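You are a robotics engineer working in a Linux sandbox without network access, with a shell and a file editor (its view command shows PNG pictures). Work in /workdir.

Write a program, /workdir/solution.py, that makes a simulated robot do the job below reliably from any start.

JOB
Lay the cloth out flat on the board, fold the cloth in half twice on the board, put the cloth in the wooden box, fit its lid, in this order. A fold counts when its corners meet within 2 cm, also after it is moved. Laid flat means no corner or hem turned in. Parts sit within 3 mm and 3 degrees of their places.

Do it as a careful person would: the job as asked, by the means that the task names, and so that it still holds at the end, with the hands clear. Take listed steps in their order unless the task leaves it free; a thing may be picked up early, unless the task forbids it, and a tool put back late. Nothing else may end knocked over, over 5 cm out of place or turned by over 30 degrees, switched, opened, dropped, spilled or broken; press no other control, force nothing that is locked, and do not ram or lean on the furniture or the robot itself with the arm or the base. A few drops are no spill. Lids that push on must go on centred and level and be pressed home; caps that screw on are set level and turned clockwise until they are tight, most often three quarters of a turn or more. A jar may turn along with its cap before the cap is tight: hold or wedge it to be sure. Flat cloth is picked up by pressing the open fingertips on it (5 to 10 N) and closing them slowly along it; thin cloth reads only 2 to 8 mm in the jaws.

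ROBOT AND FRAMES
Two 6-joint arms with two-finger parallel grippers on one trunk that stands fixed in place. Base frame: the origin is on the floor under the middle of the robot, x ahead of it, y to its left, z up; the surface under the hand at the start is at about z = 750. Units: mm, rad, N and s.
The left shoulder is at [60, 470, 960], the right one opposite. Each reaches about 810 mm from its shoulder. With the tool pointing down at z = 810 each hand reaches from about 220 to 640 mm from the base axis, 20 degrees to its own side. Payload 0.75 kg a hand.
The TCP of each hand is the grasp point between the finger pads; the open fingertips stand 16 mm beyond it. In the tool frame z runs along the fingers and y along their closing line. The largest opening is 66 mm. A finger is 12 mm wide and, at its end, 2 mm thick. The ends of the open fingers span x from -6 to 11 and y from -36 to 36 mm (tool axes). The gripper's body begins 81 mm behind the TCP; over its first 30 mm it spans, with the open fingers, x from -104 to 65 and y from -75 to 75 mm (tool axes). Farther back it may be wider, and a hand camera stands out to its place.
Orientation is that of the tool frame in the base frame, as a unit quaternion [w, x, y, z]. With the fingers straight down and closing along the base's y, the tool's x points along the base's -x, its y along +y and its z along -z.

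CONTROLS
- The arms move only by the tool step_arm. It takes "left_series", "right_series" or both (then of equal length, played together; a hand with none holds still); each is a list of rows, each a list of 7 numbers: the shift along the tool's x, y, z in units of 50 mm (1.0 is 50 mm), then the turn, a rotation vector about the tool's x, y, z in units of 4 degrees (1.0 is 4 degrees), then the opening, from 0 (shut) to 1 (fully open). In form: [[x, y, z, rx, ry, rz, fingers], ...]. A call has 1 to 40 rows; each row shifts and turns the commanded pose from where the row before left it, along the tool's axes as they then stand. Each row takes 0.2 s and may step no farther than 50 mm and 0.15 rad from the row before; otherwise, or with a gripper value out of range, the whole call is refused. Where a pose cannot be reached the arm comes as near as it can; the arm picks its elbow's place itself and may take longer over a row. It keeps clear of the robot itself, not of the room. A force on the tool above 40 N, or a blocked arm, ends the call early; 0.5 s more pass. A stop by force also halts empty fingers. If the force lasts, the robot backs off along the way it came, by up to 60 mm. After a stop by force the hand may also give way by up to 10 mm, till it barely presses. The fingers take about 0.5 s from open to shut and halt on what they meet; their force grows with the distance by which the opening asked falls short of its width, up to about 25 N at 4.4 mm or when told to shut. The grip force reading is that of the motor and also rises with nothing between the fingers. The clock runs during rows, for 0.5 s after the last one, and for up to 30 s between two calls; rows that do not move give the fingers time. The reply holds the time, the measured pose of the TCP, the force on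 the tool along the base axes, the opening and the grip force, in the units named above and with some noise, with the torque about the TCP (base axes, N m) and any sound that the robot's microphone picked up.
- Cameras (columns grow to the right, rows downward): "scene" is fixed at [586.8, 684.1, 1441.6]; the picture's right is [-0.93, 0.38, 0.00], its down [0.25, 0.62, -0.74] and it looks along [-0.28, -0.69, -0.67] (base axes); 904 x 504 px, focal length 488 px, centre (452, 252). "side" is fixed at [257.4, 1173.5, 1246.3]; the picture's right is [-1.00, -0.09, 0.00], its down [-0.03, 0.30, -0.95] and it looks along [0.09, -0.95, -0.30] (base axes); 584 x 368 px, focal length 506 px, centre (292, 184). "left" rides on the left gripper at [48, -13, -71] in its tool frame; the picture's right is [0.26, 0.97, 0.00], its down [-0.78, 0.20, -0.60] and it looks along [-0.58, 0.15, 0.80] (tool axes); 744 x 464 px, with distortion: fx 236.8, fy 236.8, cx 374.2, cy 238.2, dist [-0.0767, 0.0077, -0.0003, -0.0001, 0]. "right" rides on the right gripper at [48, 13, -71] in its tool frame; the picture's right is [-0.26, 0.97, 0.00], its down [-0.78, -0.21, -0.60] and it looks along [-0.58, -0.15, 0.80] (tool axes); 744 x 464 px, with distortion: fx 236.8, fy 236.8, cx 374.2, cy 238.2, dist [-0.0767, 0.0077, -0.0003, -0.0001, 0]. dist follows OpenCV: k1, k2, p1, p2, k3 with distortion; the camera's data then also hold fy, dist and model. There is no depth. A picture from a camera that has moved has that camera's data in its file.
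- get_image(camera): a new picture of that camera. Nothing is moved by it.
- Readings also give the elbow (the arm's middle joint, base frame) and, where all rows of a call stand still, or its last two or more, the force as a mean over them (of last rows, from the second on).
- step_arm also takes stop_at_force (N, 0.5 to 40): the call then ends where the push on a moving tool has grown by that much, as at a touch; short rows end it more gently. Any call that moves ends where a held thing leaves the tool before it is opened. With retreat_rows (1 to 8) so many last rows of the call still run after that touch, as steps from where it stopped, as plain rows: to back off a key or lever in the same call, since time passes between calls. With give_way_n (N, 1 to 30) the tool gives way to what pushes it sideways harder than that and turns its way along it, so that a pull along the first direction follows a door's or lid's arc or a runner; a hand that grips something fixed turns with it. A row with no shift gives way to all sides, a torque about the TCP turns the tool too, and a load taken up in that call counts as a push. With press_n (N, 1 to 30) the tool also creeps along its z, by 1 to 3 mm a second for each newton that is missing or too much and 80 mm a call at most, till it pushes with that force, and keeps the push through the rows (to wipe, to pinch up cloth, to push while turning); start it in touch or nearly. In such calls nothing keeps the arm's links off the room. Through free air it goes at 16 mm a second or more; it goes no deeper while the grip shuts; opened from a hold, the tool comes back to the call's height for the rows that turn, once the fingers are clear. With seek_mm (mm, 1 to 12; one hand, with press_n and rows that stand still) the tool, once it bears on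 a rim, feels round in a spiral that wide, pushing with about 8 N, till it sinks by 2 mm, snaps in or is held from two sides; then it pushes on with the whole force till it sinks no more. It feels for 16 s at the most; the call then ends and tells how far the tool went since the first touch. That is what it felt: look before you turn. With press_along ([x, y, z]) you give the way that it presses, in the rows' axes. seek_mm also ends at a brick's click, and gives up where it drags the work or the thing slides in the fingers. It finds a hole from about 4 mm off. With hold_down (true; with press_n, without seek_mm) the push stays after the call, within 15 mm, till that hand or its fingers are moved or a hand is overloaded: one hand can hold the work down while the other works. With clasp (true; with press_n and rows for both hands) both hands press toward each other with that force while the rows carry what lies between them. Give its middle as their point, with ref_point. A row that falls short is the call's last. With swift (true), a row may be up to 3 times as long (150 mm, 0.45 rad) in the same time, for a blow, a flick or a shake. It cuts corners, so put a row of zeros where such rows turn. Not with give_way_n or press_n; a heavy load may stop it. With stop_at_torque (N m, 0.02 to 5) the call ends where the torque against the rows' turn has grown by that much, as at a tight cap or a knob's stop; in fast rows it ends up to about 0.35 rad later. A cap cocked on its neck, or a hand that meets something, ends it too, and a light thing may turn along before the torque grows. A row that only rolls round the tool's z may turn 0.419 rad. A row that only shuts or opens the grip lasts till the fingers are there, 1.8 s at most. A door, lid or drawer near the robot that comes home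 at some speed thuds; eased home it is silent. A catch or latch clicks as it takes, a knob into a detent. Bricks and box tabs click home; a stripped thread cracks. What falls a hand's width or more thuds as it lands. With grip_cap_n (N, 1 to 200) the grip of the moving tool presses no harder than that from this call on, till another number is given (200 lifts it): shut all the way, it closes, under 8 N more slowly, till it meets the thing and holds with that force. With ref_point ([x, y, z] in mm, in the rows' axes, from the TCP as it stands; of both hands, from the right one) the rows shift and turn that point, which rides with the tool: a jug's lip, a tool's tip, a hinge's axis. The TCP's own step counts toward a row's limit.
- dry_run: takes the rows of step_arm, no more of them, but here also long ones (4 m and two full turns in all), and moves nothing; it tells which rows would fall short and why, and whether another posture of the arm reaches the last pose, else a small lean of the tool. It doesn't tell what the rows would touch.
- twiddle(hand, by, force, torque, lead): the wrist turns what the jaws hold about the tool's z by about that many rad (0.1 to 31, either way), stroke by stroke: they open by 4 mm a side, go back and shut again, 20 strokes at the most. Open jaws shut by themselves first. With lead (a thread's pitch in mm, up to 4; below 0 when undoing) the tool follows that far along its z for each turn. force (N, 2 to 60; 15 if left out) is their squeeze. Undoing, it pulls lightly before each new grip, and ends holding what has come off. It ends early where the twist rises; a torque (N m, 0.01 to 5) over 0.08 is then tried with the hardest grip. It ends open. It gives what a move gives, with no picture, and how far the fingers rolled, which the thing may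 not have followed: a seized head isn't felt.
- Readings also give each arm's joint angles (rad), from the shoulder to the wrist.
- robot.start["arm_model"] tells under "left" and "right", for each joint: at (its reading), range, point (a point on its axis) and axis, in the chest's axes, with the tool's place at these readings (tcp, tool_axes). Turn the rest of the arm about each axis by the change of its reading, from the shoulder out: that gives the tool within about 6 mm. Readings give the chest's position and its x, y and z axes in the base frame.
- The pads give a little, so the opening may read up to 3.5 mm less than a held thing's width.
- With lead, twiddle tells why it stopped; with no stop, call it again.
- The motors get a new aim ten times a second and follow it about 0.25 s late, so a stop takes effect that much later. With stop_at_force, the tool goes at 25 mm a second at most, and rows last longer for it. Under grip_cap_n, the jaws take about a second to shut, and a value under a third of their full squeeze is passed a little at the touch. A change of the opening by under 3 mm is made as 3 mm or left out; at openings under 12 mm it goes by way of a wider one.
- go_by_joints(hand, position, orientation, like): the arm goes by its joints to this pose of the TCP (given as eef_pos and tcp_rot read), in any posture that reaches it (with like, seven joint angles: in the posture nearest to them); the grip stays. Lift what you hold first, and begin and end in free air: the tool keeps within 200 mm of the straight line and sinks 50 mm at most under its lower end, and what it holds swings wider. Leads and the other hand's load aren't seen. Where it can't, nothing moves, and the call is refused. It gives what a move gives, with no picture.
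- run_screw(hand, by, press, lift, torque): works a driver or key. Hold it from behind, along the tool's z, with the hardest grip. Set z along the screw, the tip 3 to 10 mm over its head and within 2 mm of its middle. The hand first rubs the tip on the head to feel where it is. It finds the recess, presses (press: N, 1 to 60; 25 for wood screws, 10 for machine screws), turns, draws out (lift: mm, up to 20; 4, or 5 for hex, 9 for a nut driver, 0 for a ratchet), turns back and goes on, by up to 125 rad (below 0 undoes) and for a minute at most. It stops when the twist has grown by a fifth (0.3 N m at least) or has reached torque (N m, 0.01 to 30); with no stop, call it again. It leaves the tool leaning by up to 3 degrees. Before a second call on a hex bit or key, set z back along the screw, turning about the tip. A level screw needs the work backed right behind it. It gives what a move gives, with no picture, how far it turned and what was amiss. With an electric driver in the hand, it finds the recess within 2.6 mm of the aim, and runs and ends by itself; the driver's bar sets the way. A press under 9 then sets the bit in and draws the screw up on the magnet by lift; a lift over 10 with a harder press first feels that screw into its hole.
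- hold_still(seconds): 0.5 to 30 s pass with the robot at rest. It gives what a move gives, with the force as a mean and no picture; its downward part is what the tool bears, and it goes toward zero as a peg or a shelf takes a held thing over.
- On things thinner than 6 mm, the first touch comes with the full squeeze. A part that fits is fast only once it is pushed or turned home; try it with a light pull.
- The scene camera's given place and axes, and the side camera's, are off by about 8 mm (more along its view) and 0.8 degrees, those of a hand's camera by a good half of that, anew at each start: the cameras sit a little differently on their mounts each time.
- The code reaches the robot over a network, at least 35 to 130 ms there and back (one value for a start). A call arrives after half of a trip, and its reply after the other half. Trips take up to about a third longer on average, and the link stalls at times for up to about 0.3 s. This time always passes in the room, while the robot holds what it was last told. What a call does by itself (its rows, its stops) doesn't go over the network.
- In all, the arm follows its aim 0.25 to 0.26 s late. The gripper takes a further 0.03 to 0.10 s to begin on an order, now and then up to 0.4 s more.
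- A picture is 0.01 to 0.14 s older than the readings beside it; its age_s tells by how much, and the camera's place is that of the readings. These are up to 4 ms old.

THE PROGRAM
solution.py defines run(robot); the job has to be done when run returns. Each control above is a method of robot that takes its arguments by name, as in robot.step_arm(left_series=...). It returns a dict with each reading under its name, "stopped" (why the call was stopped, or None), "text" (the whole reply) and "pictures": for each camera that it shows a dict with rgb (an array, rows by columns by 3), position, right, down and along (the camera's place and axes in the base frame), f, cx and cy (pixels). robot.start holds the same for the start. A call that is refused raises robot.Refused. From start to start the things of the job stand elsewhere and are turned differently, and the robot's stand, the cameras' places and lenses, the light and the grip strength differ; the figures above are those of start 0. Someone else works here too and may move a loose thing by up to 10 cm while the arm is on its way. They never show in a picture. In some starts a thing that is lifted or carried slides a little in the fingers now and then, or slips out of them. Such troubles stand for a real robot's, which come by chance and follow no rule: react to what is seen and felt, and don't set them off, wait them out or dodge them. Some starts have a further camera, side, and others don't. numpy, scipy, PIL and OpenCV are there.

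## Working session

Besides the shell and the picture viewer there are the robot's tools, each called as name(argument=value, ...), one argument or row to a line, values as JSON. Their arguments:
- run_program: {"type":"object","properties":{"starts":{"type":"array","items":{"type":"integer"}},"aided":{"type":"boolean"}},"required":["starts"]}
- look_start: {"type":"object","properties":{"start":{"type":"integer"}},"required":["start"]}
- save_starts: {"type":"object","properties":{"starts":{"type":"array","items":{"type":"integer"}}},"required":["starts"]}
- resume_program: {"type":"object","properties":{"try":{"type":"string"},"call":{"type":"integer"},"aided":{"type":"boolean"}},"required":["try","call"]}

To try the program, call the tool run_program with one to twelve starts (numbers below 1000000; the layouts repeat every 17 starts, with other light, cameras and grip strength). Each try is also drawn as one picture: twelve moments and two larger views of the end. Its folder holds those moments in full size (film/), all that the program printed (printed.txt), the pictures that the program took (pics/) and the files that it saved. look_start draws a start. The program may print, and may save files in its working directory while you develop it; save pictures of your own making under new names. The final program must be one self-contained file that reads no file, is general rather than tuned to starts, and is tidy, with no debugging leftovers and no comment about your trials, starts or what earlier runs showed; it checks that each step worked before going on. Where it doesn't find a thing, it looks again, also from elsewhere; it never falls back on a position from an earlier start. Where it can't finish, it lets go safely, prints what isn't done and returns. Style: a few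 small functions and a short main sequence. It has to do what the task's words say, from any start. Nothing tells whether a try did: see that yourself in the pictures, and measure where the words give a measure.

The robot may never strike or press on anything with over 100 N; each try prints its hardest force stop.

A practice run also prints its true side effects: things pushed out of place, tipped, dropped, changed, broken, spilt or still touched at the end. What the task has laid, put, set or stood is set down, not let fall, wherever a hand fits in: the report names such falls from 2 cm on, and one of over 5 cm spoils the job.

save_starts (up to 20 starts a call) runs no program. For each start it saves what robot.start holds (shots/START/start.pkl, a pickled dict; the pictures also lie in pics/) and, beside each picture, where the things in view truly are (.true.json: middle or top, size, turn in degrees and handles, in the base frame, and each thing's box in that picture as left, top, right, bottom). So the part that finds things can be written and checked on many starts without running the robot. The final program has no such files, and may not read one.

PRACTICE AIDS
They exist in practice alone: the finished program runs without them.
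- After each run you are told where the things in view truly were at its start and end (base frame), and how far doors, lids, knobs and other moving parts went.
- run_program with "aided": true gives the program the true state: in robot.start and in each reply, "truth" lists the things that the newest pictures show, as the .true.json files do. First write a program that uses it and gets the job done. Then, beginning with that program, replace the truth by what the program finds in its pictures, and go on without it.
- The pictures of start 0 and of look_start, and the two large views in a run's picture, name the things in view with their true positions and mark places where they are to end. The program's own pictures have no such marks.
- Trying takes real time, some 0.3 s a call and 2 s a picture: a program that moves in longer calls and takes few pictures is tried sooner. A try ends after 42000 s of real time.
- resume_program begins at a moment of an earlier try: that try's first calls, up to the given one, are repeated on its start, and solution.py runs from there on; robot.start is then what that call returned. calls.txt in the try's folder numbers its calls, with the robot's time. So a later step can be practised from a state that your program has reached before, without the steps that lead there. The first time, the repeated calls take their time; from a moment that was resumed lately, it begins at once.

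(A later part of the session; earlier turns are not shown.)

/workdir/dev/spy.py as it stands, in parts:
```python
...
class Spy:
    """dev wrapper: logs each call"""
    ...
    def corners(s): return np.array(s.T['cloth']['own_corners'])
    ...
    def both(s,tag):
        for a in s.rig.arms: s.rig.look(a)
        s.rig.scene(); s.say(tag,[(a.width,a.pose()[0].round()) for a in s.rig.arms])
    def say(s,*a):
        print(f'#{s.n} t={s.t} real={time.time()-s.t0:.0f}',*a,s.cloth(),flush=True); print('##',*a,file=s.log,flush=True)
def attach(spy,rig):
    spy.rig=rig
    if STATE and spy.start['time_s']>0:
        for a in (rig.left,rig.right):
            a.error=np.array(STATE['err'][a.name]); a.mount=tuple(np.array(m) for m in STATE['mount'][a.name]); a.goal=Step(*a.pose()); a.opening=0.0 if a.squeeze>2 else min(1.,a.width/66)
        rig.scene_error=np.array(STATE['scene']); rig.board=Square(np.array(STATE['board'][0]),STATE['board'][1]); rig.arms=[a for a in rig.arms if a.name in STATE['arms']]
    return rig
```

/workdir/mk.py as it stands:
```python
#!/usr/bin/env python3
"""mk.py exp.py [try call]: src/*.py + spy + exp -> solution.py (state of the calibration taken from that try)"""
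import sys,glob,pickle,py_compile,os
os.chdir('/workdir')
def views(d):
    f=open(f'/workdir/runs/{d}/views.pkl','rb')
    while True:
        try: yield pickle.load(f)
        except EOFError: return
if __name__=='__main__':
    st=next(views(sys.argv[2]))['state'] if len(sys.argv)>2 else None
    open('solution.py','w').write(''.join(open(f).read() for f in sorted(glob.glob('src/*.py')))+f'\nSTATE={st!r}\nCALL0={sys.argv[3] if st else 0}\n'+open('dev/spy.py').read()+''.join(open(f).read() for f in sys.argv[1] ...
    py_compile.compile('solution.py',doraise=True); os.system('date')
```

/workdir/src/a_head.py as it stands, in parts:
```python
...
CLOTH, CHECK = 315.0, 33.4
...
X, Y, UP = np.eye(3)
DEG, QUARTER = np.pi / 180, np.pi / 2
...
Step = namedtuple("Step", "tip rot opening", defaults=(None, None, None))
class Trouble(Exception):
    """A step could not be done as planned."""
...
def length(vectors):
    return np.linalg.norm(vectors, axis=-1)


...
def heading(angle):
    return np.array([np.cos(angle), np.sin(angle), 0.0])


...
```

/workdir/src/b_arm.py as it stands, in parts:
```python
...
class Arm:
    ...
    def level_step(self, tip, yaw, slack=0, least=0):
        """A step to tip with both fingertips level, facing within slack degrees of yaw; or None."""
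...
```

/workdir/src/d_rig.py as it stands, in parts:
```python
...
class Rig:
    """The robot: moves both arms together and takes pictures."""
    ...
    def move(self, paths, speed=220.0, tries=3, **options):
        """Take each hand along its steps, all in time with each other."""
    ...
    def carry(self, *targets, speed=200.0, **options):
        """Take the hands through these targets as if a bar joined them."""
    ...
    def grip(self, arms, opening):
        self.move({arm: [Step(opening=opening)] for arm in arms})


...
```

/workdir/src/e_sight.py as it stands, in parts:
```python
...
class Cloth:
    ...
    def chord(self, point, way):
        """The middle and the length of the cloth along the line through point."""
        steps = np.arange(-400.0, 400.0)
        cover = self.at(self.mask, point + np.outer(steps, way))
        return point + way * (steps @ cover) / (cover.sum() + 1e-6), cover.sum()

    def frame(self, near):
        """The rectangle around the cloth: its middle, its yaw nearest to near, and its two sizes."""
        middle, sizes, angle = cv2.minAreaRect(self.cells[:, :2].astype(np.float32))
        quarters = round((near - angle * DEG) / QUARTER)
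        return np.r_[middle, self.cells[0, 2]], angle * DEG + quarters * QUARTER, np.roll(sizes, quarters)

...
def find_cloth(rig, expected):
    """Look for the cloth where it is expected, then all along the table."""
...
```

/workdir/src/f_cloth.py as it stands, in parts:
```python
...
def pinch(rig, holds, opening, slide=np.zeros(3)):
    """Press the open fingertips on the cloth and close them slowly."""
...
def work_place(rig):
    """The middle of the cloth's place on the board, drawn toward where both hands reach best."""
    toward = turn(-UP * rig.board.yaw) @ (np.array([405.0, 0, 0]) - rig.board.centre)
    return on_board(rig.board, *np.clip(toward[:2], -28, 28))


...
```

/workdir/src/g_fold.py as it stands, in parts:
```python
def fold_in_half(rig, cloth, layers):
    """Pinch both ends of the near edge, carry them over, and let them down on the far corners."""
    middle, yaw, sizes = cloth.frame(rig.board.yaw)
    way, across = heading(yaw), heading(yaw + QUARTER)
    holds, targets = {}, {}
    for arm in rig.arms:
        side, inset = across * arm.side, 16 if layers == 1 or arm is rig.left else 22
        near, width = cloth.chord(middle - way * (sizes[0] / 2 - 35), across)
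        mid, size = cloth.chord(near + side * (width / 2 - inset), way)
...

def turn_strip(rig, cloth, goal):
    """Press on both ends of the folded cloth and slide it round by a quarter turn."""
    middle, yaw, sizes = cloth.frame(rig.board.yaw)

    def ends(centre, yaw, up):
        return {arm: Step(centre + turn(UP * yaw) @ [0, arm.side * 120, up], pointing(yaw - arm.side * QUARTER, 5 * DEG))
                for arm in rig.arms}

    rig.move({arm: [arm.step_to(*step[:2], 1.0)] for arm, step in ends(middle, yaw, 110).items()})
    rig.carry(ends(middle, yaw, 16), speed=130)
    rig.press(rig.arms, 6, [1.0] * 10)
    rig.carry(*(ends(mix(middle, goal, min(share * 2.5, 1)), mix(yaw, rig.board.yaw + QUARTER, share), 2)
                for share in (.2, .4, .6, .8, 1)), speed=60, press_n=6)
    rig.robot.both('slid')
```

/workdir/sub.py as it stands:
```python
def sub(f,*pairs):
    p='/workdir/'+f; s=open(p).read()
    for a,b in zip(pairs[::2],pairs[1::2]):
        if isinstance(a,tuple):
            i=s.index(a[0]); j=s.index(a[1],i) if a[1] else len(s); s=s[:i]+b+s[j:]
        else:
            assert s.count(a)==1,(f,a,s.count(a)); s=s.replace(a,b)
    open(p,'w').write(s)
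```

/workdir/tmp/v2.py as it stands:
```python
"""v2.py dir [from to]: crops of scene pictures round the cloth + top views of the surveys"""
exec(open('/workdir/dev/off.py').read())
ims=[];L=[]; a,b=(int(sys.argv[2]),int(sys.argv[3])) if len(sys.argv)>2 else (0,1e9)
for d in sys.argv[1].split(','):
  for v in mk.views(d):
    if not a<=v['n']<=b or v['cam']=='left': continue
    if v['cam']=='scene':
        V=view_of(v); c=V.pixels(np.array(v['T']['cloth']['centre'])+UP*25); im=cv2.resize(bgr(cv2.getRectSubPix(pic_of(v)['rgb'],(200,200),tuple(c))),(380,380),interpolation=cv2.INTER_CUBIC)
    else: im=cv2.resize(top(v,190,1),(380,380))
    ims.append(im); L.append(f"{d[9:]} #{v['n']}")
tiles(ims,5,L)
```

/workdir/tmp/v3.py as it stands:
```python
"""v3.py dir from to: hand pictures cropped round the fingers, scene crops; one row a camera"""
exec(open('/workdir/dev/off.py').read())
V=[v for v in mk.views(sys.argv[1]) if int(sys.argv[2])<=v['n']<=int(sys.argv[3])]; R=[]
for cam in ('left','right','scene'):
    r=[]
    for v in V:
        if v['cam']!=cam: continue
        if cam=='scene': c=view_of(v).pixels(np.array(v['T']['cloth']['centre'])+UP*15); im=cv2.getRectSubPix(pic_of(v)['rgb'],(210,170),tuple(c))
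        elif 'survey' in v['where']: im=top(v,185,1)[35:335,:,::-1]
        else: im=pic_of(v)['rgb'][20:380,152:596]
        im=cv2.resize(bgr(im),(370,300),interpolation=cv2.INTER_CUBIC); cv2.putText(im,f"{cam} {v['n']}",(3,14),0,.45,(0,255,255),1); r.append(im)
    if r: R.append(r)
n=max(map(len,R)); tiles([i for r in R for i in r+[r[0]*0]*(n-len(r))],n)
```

```bash
cd /workdir && cat >> tmp/v3.py <<'EOF'
a=cv2.imread('/workdir/tmp/a.png'); k=min(1,2000/a.shape[1]); cv2.imwrite('/workdir/tmp/'+(sys.argv[4] if len(sys.argv)>4 else 'a')+'.png',cv2.resize(a,None,fx=k,fy=k,interpolation=cv2.INTER_AREA))
EOF
python3 tmp/v3.py 031_start2 174 210 b; python3 tmp/v3.py 031_start2 139 161;  ./lg 031_start2 135 155 | grep -v pic;  ./lg 031_start2 176 195 c | grep -v pic
```

```text
135 fold_in_half/pinch t=244.7 
 l [273.8 134.8 849.7] e=[2.1 -0.2 0.7] F=[5.0, -6.6, -2.3] w=37.6 g=0.1
 r [272.6 -136.5 848.7] e=[-1. 0.6 -0.3] F=[1.6, 0.4, 3.4] w=37.6 g=0.1
136 fold_in_half/pinch t=246.7 
 l [272.8 134.1 745.5] e=[1.2 -0.9 -0.5] F=[-1.1, 1.6, 3.5] w=37.6 g=0.0
 r [272.9 -137.1 746.4] e=[-0.7 -0.1 0.4] F=[-0.9, -0.5, 2.8] w=37.6 g=0.0
137 fold_in_half/pinch/press t=249.3 
 l [274. 131.8 738.2] e=[2.4 -3.2 -7.8] F=[-1.2, 1.1, 9.2] w=37.6 g=0.2
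 r [274.5 -134.7 740. ] e=[0.9 2.3 -6. ] F=[-2.5, -2.3, 9.9] w=37.2 g=0.1
138 fold_in_half/pinch/press t=251.9 
 l [274.7 131.2 737.8] e=[0.7 -0.6 -0.4] F=[-3.1, 3.5, 11.1] w=2.3 g=27.9
 r [279.5 -134.6 740.3] e=[5. 0.1 0.3] F=[-1.8, -4.0, 11.5] w=2.3 g=28.2
## pinched [(2.3, array([275., 131., 738.])), (2.3, array([279., -135., 740.]))]
142 go_by_joints fold_in_half/carry/anchor t=253.0 
 l [275.1 130.9 738.6] e=[0.3 -0.3 0.8] F=[-0.2, -0.1, 1.1] w=2.3 g=28.1
143 go_by_joints fold_in_half/carry/anchor t=253.8 
 r [279.5 -134.6 740.3] e=[0. 0. 0.] F=[-1.2, 0.4, -0.7] w=2.3 g=28.4
144 fold_in_half/carry t=259.3 
 l [528. 145.3 755.9] e=[-1.8 -4.5 2.9] F=[-9.0, 3.9, 2.1] w=2.3 g=28.2
 r [528.4 -126.5 755.1] e=[-3. 3.8 2.1] F=[-11.0, -5.7, 0.9] w=2.3 g=27.7
## laid [(2.3, array([528., 145., 756.])), (2.3, array([528., -127., 755.]))]
148 fold_in_half t=262.2 
 l [567.4 150.7 750.3] e=[-0.4 0.4 2.3] F=[-11.8, 6.8, 2.2] w=32.7 g=0.1
 r [570.4 -129. 749.9] e=[1. 0.8 1.9] F=[-13.5, -8.0, 2.0] w=33.1 g=0.0
## swept [(32.7, array([567., 151., 750.])), (33.1, array([570., -129., 750.]))]
152 fold_in_half/press t=264.3 
 l [569.2 151.3 736.6] e=[1.3 1.1 -11.4] F=[-11.4, 5.7, 6.7] w=33.1 g=1.2
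 r [574.1 -128.1 740.1] e=[4.7 1.6 -7.9] F=[-12.4, -7.2, 8.7] w=33.4 g=0.4
153 go_by_joints fold_in_half/carry/anchor t=265.1 
 l [570.3 150.4 737.6] e=[1.2 -0.9 0.9] F=[7.2, -4.5, -1.4] w=32.7 g=0.3
154 go_by_joints fold_in_half/carry/anchor t=265.9 
 r [574.8 -127.7 741.1] e=[0.8 0.5 1. ] F=[12.0, 6.1, 0.8] w=33.4 g=0.3
155 fold_in_half/carry t=267.5 
 l [569.4 151.1 822.4] e=[1.6 0.9 3.4] F=[-0.4, -0.1, -3.5] w=32.7 g=0.1
 r [569.5 -132.4 815.4] e=[0.1 -2.6 -3.6] F=[-11.0, -6.1, -1.0] w=33.1 g=0.0
176 fold_in_half/pinch t=295.9 
 l [281.8 19.3 849.1] e=[-2.1 2.5 0.1] F=[1.5, -0.9, 2.9] w=38.0 g=0.0
 r [277.9 -81. 848.6] e=[-4. 2.5 -0.4] F=[2.1, 1.8, 2.6] w=38.0 g=0.0
 NEAR 5
177 fold_in_half/pinch t=298.1 
 l [284.5 16.4 747.9] e=[0.6 -0.3 1.9] F=[-3.4, 4.7, 4.1] w=38.0 g=0.0
 r [284.8 -81.3 749.5] e=[2.9 2.2 3.5] F=[-1.1, -2.0, 3.2] w=38.0 g=0.1
 NEAR 6
178 fold_in_half/pinch/press t=300.7 
 l [285.7 15. 740.5] e=[1.8 -1.8 -5.5] F=[-3.3, 6.6, 8.7] w=38.4 g=1.2
 r [287.1 -79. 745.1] e=[5.2 4.4 -0.9] F=[-4.1, -4.3, 10.6] w=38.4 g=0.4
 NEAR 8
 cloth [[578, 30, 762], [589, 12, 740], [273, 29, 740], [281, 35, 760]] open=0.51 top=762.0
179 fold_in_half/pinch/press t=308.3 
 l [292. 11.6 739.6] e=[6.3 -3.3 -0.9] F=[-3.0, 5.1, 11.4] w=11.0 g=17.0
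 r [287.1 -75.8 743.4] e=[-0. 3.2 -1.7] F=[-2.4, -1.7, 10.7] w=0.0 g=2.1
 NEAR 4
 cloth [[573, 35, 762], [584, 17, 740], [293, 23, 740], [287, 38, 755]] open=0.48 top=762.0
180 fold_in_half/pinch/press t=309.5 
 l [292.2 11.6 739.7] e=[0.2 -0.1 0. ] F=[-2.7, 4.6, 9.6] w=10.3 g=23.3
 r [287.1 -75.8 743.4] e=[0. 0. 0.] F=[-3.3, -2.0, 10.5] w=0.0 g=2.7
 NEAR 4
 cloth [[573, 34, 762], [584, 17, 740], [293, 23, 740], [287, 38, 755]] open=0.48 top=762.0
181 fold_in_half/pinch/press t=310.7 
 l [292.1 11.4 739.8] e=[-0.1 -0.2 0.1] F=[-2.8, 6.0, 10.1] w=10.3 g=23.1
 r [287.1 -75.8 743.4] e=[0. 0. 0.] F=[-3.2, -2.3, 9.8] w=0.0 g=2.5
 NEAR 4
182 fold_in_half/pinch t=312.2 
 r [285.8 -80.2 764.1] e=[-1.3 -4.4 -9.3] F=[-0.2, 0.2, -4.4] w=38.0 g=0.1
 NEAR 22
 cloth [[573, 34, 762], [583, 17, 740], [293, 23, 740], [287, 38, 755]] open=0.49 top=762.0
183 fold_in_half/pinch t=314.0 
 r [284. -88.9 743.6] e=[2.1 -5.4 -2.4] F=[-8.6, -20.2, 28.5] w=39.1 g=2.8
 NEAR 8
 cloth [[572, 34, 762], [583, 17, 740], [293, 22, 740], [287, 38, 755]] open=0.49 top=762.0
184 fold_in_half/pinch/press t=316.6 
 r [284.8 -88.5 743.4] e=[2.9 -5.1 -2.6] F=[0.3, 1.0, 3.2] w=37.6 g=0.0
 NEAR 5
185 fold_in_half/pinch/press t=319.5 
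 r [283.2 -84.2 743.6] e=[-1.6 4.3 0.2] F=[-3.5, -5.1, 13.4] w=2.3 g=27.8
 NEAR 5
 cloth [[566, 30, 762], [576, 11, 740], [293, 22, 740], [287, 38, 755]] open=0.47 top=762.0
## pinched [(10.3, array([292., 11., 740.])), (2.3, array([283., -84., 744.]))]
189 go_by_joints fold_in_half/carry/anchor t=320.7 
 l [291.4 11.6 739.5] e=[-0.6 0.2 -0.3] F=[-0.1, 0.8, 1.2] w=10.3 g=23.3
 NEAR 5
190 fold_in_half/carry t=326.4 
 l [530.7 -1.5 759.1] e=[-10.4 -12.4 3.1] F=[-11.0, 5.4, 1.8] w=9.9 g=21.8
 r [529.7 -94.4 744.3] e=[-9.5 6.8 -11.7] F=[-6.7, -1.0, 3.5] w=2.3 g=27.4
 NEAR 19
 cloth [[570, 34, 761], [580, 16, 740], [408, -56, 749], [527, 27, 774]] open=0.27 top=777.0
## laid [(9.9, array([531., -2., 759.])), (2.3, array([530., -94., 744.]))]
194 fold_in_half t=330.0 
 l [581.1 9.2 753.9] e=[2. 0.4 2.9] F=[-4.6, 3.6, 2.6] w=33.1 g=0.0
 r [574.9 -106.1 743.8] e=[-2.2 -2.9 -7.2] F=[-10.6, -4.7, 6.0] w=33.1 g=1.1
 cloth [[578, 32, 760], [592, 14, 740], [430, -80, 746], [578, 27, 752]] open=0.29 top=771.0
```

View /workdir/tmp/a.png

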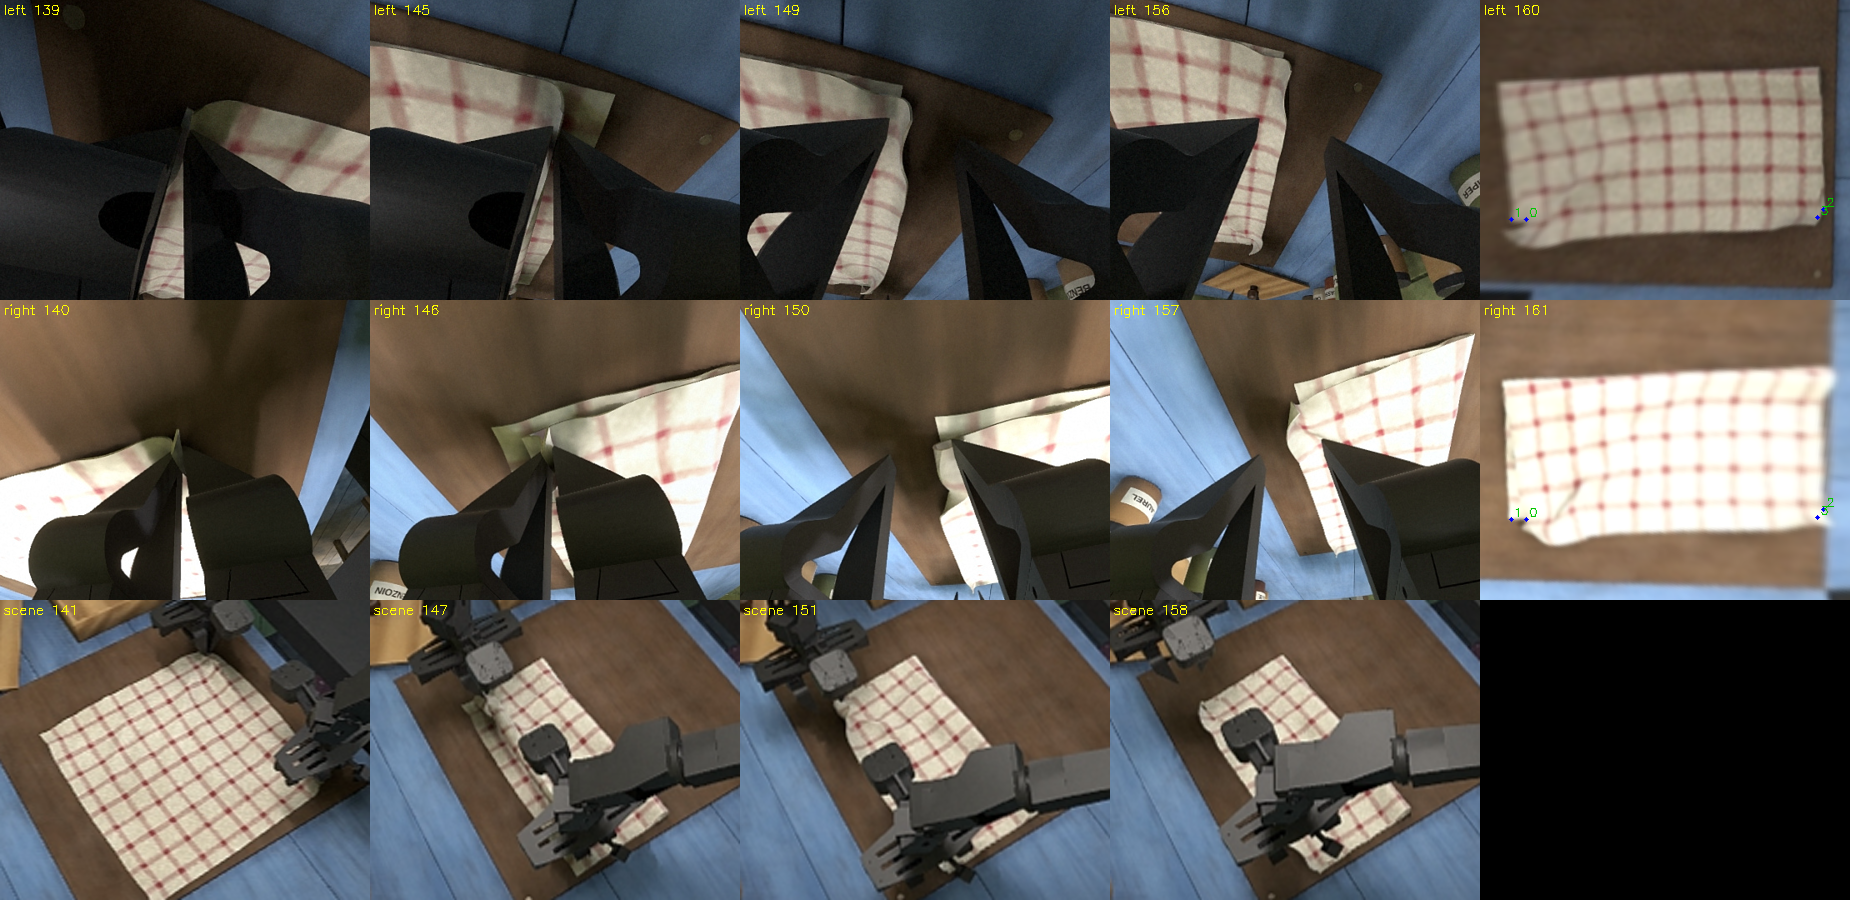

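View /workdir/tmp/b.png

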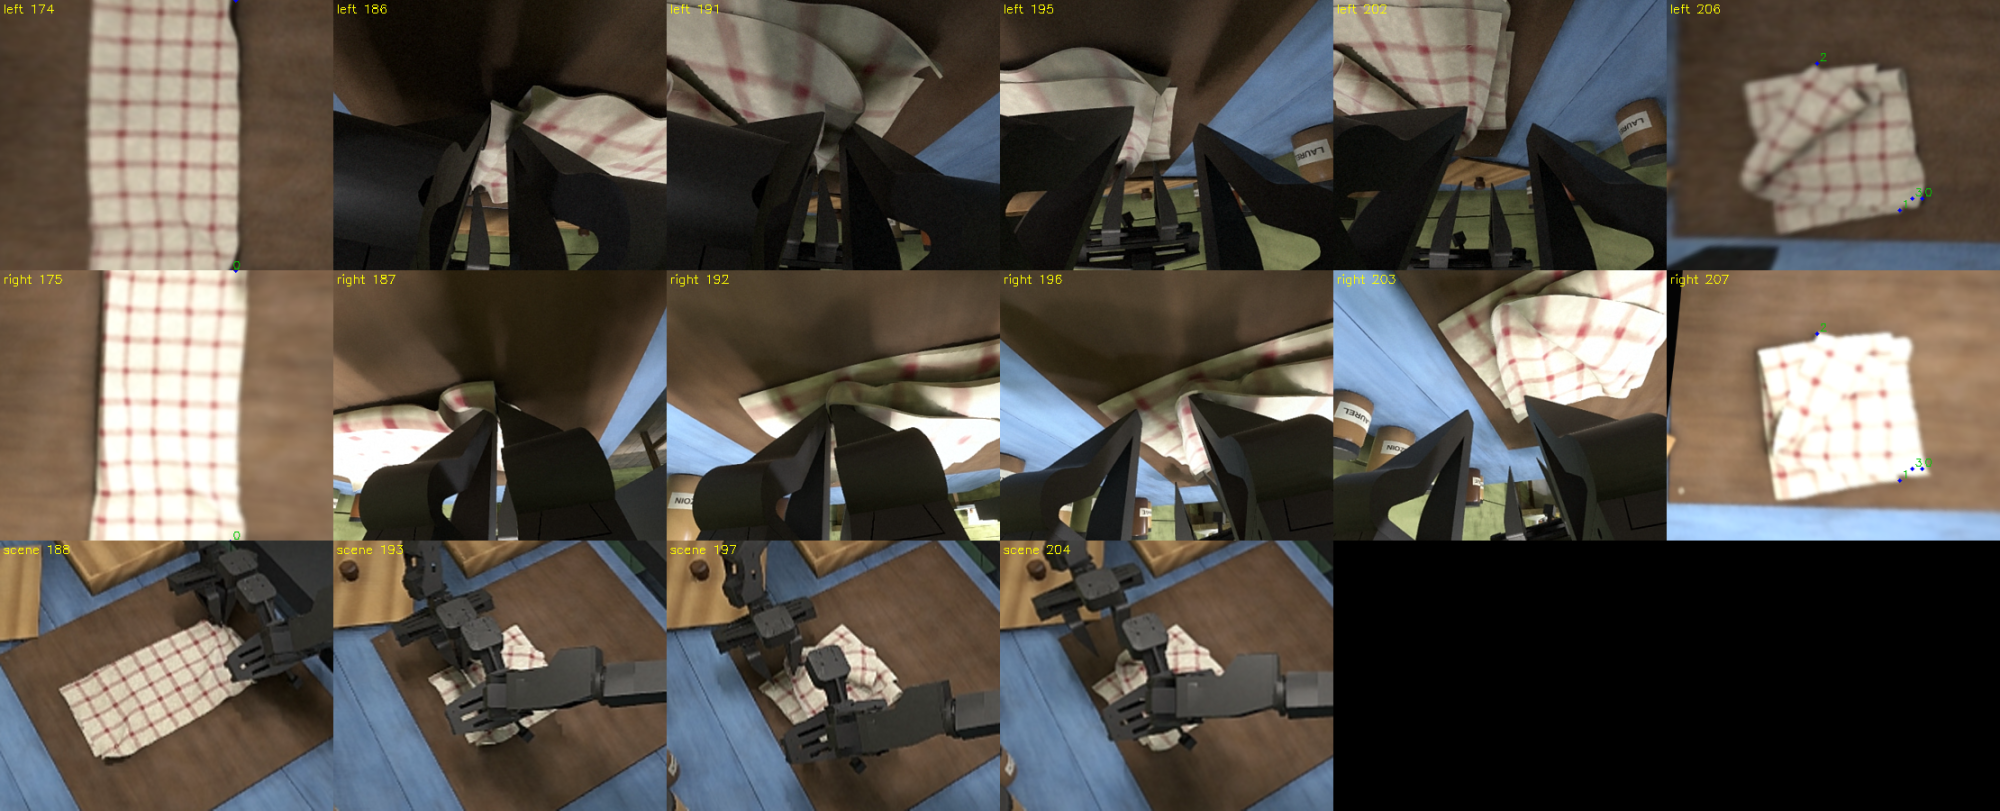

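```bash
cd /workdir && cp src/g_fold.py dev/old_carryover.py
python3 - <<'EOF'
from sub import sub
sub('src/g_fold.py',('def fold_in_half','def turn_strip'),'''def fold_in_half(rig, cloth, layers, place):
    """Lift the cloth by both ends of its near edge, lay its lower half down and bring the edge back over it."""
    middle, yaw, sizes = cloth.frame(rig.board.yaw)
    way, across = heading(yaw), heading(yaw + QUARTER)
    bite, opening = (14, .57) if layers == 1 else (36, .9)
    holds, insets = {}, {}
    for arm in rig.arms:
        side, insets[arm] = across * arm.side, 14 if layers == 1 or arm is rig.left else 20
        near, width = cloth.chord(middle - way * (sizes[0] / 2 - 35), across)
        mid, size = cloth.chord(near + side * (width / 2 - insets[arm]), way)
        holds[arm] = arm.level_step(mid - way * (size / 2 - bite), yaw - arm.side * QUARTER, least=9 if layers == 1 else 30)
        if not holds[arm]:
            raise Trouble("the fold is out of reach")
    pinch(rig, holds, opening)
    rig.robot.both('pinched')
    span = length(rig.left.goal.tip - rig.right.goal.tip)
    flap = bite + 33 * opening - 3
    drop = CLOTH - flap

    def at(ahead, up):
        return {arm: Step(place + way * ahead + across * arm.side * span / 2 + UP * up, hold.rot)
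                for arm, hold in holds.items()}

    rig.carry({arm: Step(hold.tip + UP * 120, hold.rot) for arm, hold in holds.items()}, at(-110, drop + 30))
    rig.robot.both('hanging')
    rig.carry(at(-95, drop), at(-20, drop - 35), at(60, drop - 85), at(125, drop - 145), speed=130)
    rig.robot.both('half')
    rig.carry(at(70, drop - 160), at(20, (drop - 160) * .8), at(flap - 55, 45), speed=120)
    rig.robot.both('back')
    c = rig.robot.corners() + rig.board.centre - np.array(rig.robot.T['board']['top'])
    c = c[np.argsort(c[:, 2])[:2]]
    c[:, 2] = place[2]
    ends = {arm: c[(c @ across * arm.side).argmax()] - across * arm.side * insets[arm] for arm in holds}
    if layers == 2:
        ends[rig.left] = c.mean(0) - across * insets[rig.left]
        ends[rig.right] = ends[rig.left] - across * span
    rig.carry(*({arm: Step(ends[arm] + way * (flap - beyond) + UP * up, hold.rot) for arm, hold in holds.items()}
                for beyond, up in ((3, 25), (2, 12))), speed=60)
    rig.robot.both('laid')
    rig.grip(holds, 1.0)
    rig.move({arm: [Step(arm.goal.tip + UP * 60, arm.goal.rot)] for arm in holds})
    rig.robot.both('open')


''','rig.board.yaw + QUARTER, share','rig.board.yaw - QUARTER, share')
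EOF
cat > dev/e12.py <<'EOF'
def run(robot):
    spy=Spy(robot); rig=attach(spy,Rig(spy)); B=rig.board
    cloth=find_cloth(rig,B.centre); P=work_place(rig)
    fold_in_half(rig,cloth,1,P)
    cloth=find_cloth(rig,P); spy.say('fold1',cloth.frame(B.yaw))
    turn_strip(rig,cloth,P)
    cloth=find_cloth(rig,P); spy.say('turned',cloth.frame(B.yaw))
    fold_in_half(rig,cloth,2,P)
    cloth=find_cloth(rig,P); spy.say('fold2',cloth.frame(B.yaw))
EOF
./mk.py dev/e12.py 016_start2 127
```

```text
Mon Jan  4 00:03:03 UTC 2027
```

resume_program(
  try="016_start2",
  call=127,
  aided=true,
)

```text
start 2: the program ran to its end; ended at 328 s after 87 calls; force stops 0; side effects: none; picture: runs/032_start2/film.png
truly, at the start (base frame, mm): cloth middle [427.0, 351.0, 755.0], its own corners [[405.0, 417.0, 734.0], [342.0, 364.0, 741.0], [535.0, 308.0, 734.0], [442.0, 409.0, 734.0]], 22% lying open; board top [421.0, -32.0, 739.0], turned -91.0 degrees; cloth box top [324.0, -381.0, 739.0], turned -91.0 degrees; wooden lid middle [600.0, -383.0, 755.0], turned -117.0 degrees; wooden box middle [324.0, -381.0, 755.0], turned -91.0 degrees
truly, at the end (base frame, mm): cloth middle [418.0, -79.0, 749.0], its own corners [[367.0, -9.0, 741.0], [433.0, -131.0, 746.0], [295.0, -95.0, 740.0], [354.0, 37.0, 758.0]], 31% lying open; board top [421.0, -32.0, 739.0], turned -91.0 degrees; cloth box top [324.0, -381.0, 739.0], turned -91.0 degrees; wooden lid middle [600.0, -383.0, 755.0], turned -117.0 degrees; wooden box middle [324.0, -381.0, 755.0], turned -91.0 degrees
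328, 142, 746], [530, 146, 883]] open=0.65 top=898.0
#155 t=266.2 real=75 back [(2.3, array([379., 130., 781.])), (2.3, array([ 381., -137.,  784.]))] [[383, -155, 785], [351, -167, 746], [328, 142, 746], [380, 142, 784]] open=0.48 top=799.0
#159 t=268.3 real=83 laid [(2.3, array([358., 127., 752.])), (2.3, array([ 380., -150.,  751.]))] [[382, -167, 751], [350, -170, 742], [328, 142, 747], [360, 139, 755]] open=0.49 top=769.0
#164 t=271.2 real=88 open [(66.1, array([357., 127., 811.])), (66.1, array([ 380., -151.,  808.]))] [[366, -168, 744], [350, -170, 742], [328, 142, 744], [344, 139, 742]] open=0.49 top=768.0
#167 t=274.0 real=91 fold1 (array([412.8,  -7.6, 739. ]), 0.0454232791877442, array([156.1, 317.9])) [[366, -168, 744], [350, -170, 742], [328, 142, 744], [344, 139, 742]] open=0.49 top=768.0
#176 t=287.8 real=133 slid [(65.7, array([538., -15., 748.])), (66.1, array([294.,  -1., 741.]))] [[263, 68, 748], [261, 70, 740], [579, 69, 743], [575, 62, 744]] open=0.48 top=760.0
#181 t=294.4 real=145 turned (array([419.,  -6., 739.]), -0.028563734271644936, array([316.5, 154.5])) [[264, 69, 744], [261, 71, 740], [578, 68, 744], [573, 61, 745]] open=0.49 top=760.0
#188 t=306.6 real=176 pinched [(10.6, array([305.,  51., 740.])), (2.7, array([301., -39., 744.]))] [[296, 59, 740], [283, 62, 740], [559, 69, 744], [555, 63, 745]] open=0.43 top=769.0
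#194 t=311.6 real=197 hanging [(10.3, array([ 295.,   44., 1018.])), (2.7, array([ 294.,  -44., 1018.]))] [[286, 61, 1002], [236, -61, 889], [302, -46, 740], [293, 46, 764]] open=0.11 top=1035.0
#198 t=316.6 real=212 half [(10.3, array([530.,  40., 846.])), (2.7, array([530., -55., 844.]))] [[523, 57, 831], [430, -86, 755], [296, -76, 740], [348, 50, 757]] open=0.4 top=862.0
#202 t=319.2 real=223 back [(10.3, array([413.,  42., 782.])), (2.7, array([412., -48., 783.]))] [[412, 58, 766], [436, -91, 758], [296, -76, 740], [348, 50, 756]] open=0.33 top=799.0
#206 t=322.3 real=235 laid [(9.9, array([383., -31., 750.])), (2.7, array([ 380., -119.,  751.]))] [[378, -12, 741], [422, -130, 745], [287, -79, 740], [356, 42, 759]] open=0.28 top=780.0
#211 t=324.8 real=244 open [(65.7, array([383., -27., 810.])), (66.1, array([ 381., -119.,  812.]))] [[367, -9, 741], [433, -131, 746], [295, -95, 740], [354, 37, 758]] open=0.31 top=777.0
#214 t=328.1 real=246 fold2 (array([391.8, -60.5, 739. ]), 0.13706617682462593, array([194.6, 202.9])) [[367, -9, 741], [433, -131, 746], [295, -95, 740], [354, 37, 758]] open=0.31 top=777.0
```

```bash
cd /workdir && head -3 runs/032_start2/printed.txt; python3 tmp/v3.py 032_start2 180 215 b; python3 tmp/v2.py 032_start2 139 214;  ./lg 032_start2 182 186 c | grep -v pic
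```

```text
#141 t=252.3 real=29 pinched [(2.3, array([278., 132., 738.])), (2.3, array([ 278., -135.,  741.]))] [[281, -152, 740], [557, -152, 740], [560, 162, 740], [279, 145, 740]] open=0.95 top=754.0
#147 t=257.6 real=48 hanging [(2.3, array([ 294.,  129., 1052.])), (2.3, array([ 297., -139., 1051.]))] [[297, -156, 1053], [336, -160, 788], [289, 141, 769], [294, 144, 1056]] open=0.11 top=1070.0
#151 t=262.5 real=63 half [(2.3, array([529., 132., 879.])), (2.3, array([ 530., -137.,  878.]))] [[532, -156, 880], [352, -167, 746], [328, 142, 746], [530, 146, 883]] open=0.65 top=898.0
182 fold_in_half/pinch t=297.1 
 l [294.9 61.8 847.5] e=[-3.1 2.2 -1.5] F=[0.7, 0.0, 1.8] w=60.0 g=0.0
 r [298.1 -52. 846.7] e=[0.2 -3.5 -2.3] F=[0.7, 0.6, 2.7] w=60.0 g=0.1
 NEAR 33
183 fold_in_half/pinch t=299.6 
 l [299.7 59. 748.3] e=[1.8 -0.6 2.3] F=[-2.2, 4.3, 3.6] w=60.0 g=0.1
 r [300.8 -47.9 747.6] e=[2.9 0.6 1.6] F=[-3.5, -5.6, 2.2] w=58.9 g=0.0
 NEAR 27
 cloth [[264, 69, 743], [261, 71, 740], [578, 68, 744], [573, 61, 745]] open=0.49 top=760.0
184 fold_in_half/pinch/press t=302.2 
 l [301.8 54.2 740.9] e=[3.9 -5.4 -5.1] F=[-2.4, 3.1, 9.3] w=59.3 g=0.2
 r [301.7 -44.6 743.2] e=[3.8 3.8 -2.8] F=[-2.7, -5.6, 9.7] w=59.3 g=0.4
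 NEAR 23
 cloth [[267, 63, 740], [264, 65, 739], [577, 68, 744], [573, 61, 746]] open=0.47 top=760.0
185 fold_in_half/pinch/press t=306.6 
 l [305. 51.1 740.4] e=[3.2 -3.2 -0.4] F=[-0.4, 1.4, 10.5] w=10.6 g=19.8
 r [300.6 -39.3 744.2] e=[-1.1 5.3 1. ] F=[-2.3, -2.7, 9.1] w=2.7 g=27.5
 NEAR 17
 cloth [[296, 59, 740], [283, 62, 740], [559, 69, 744], [555, 63, 745]] open=0.43 top=769.0
```

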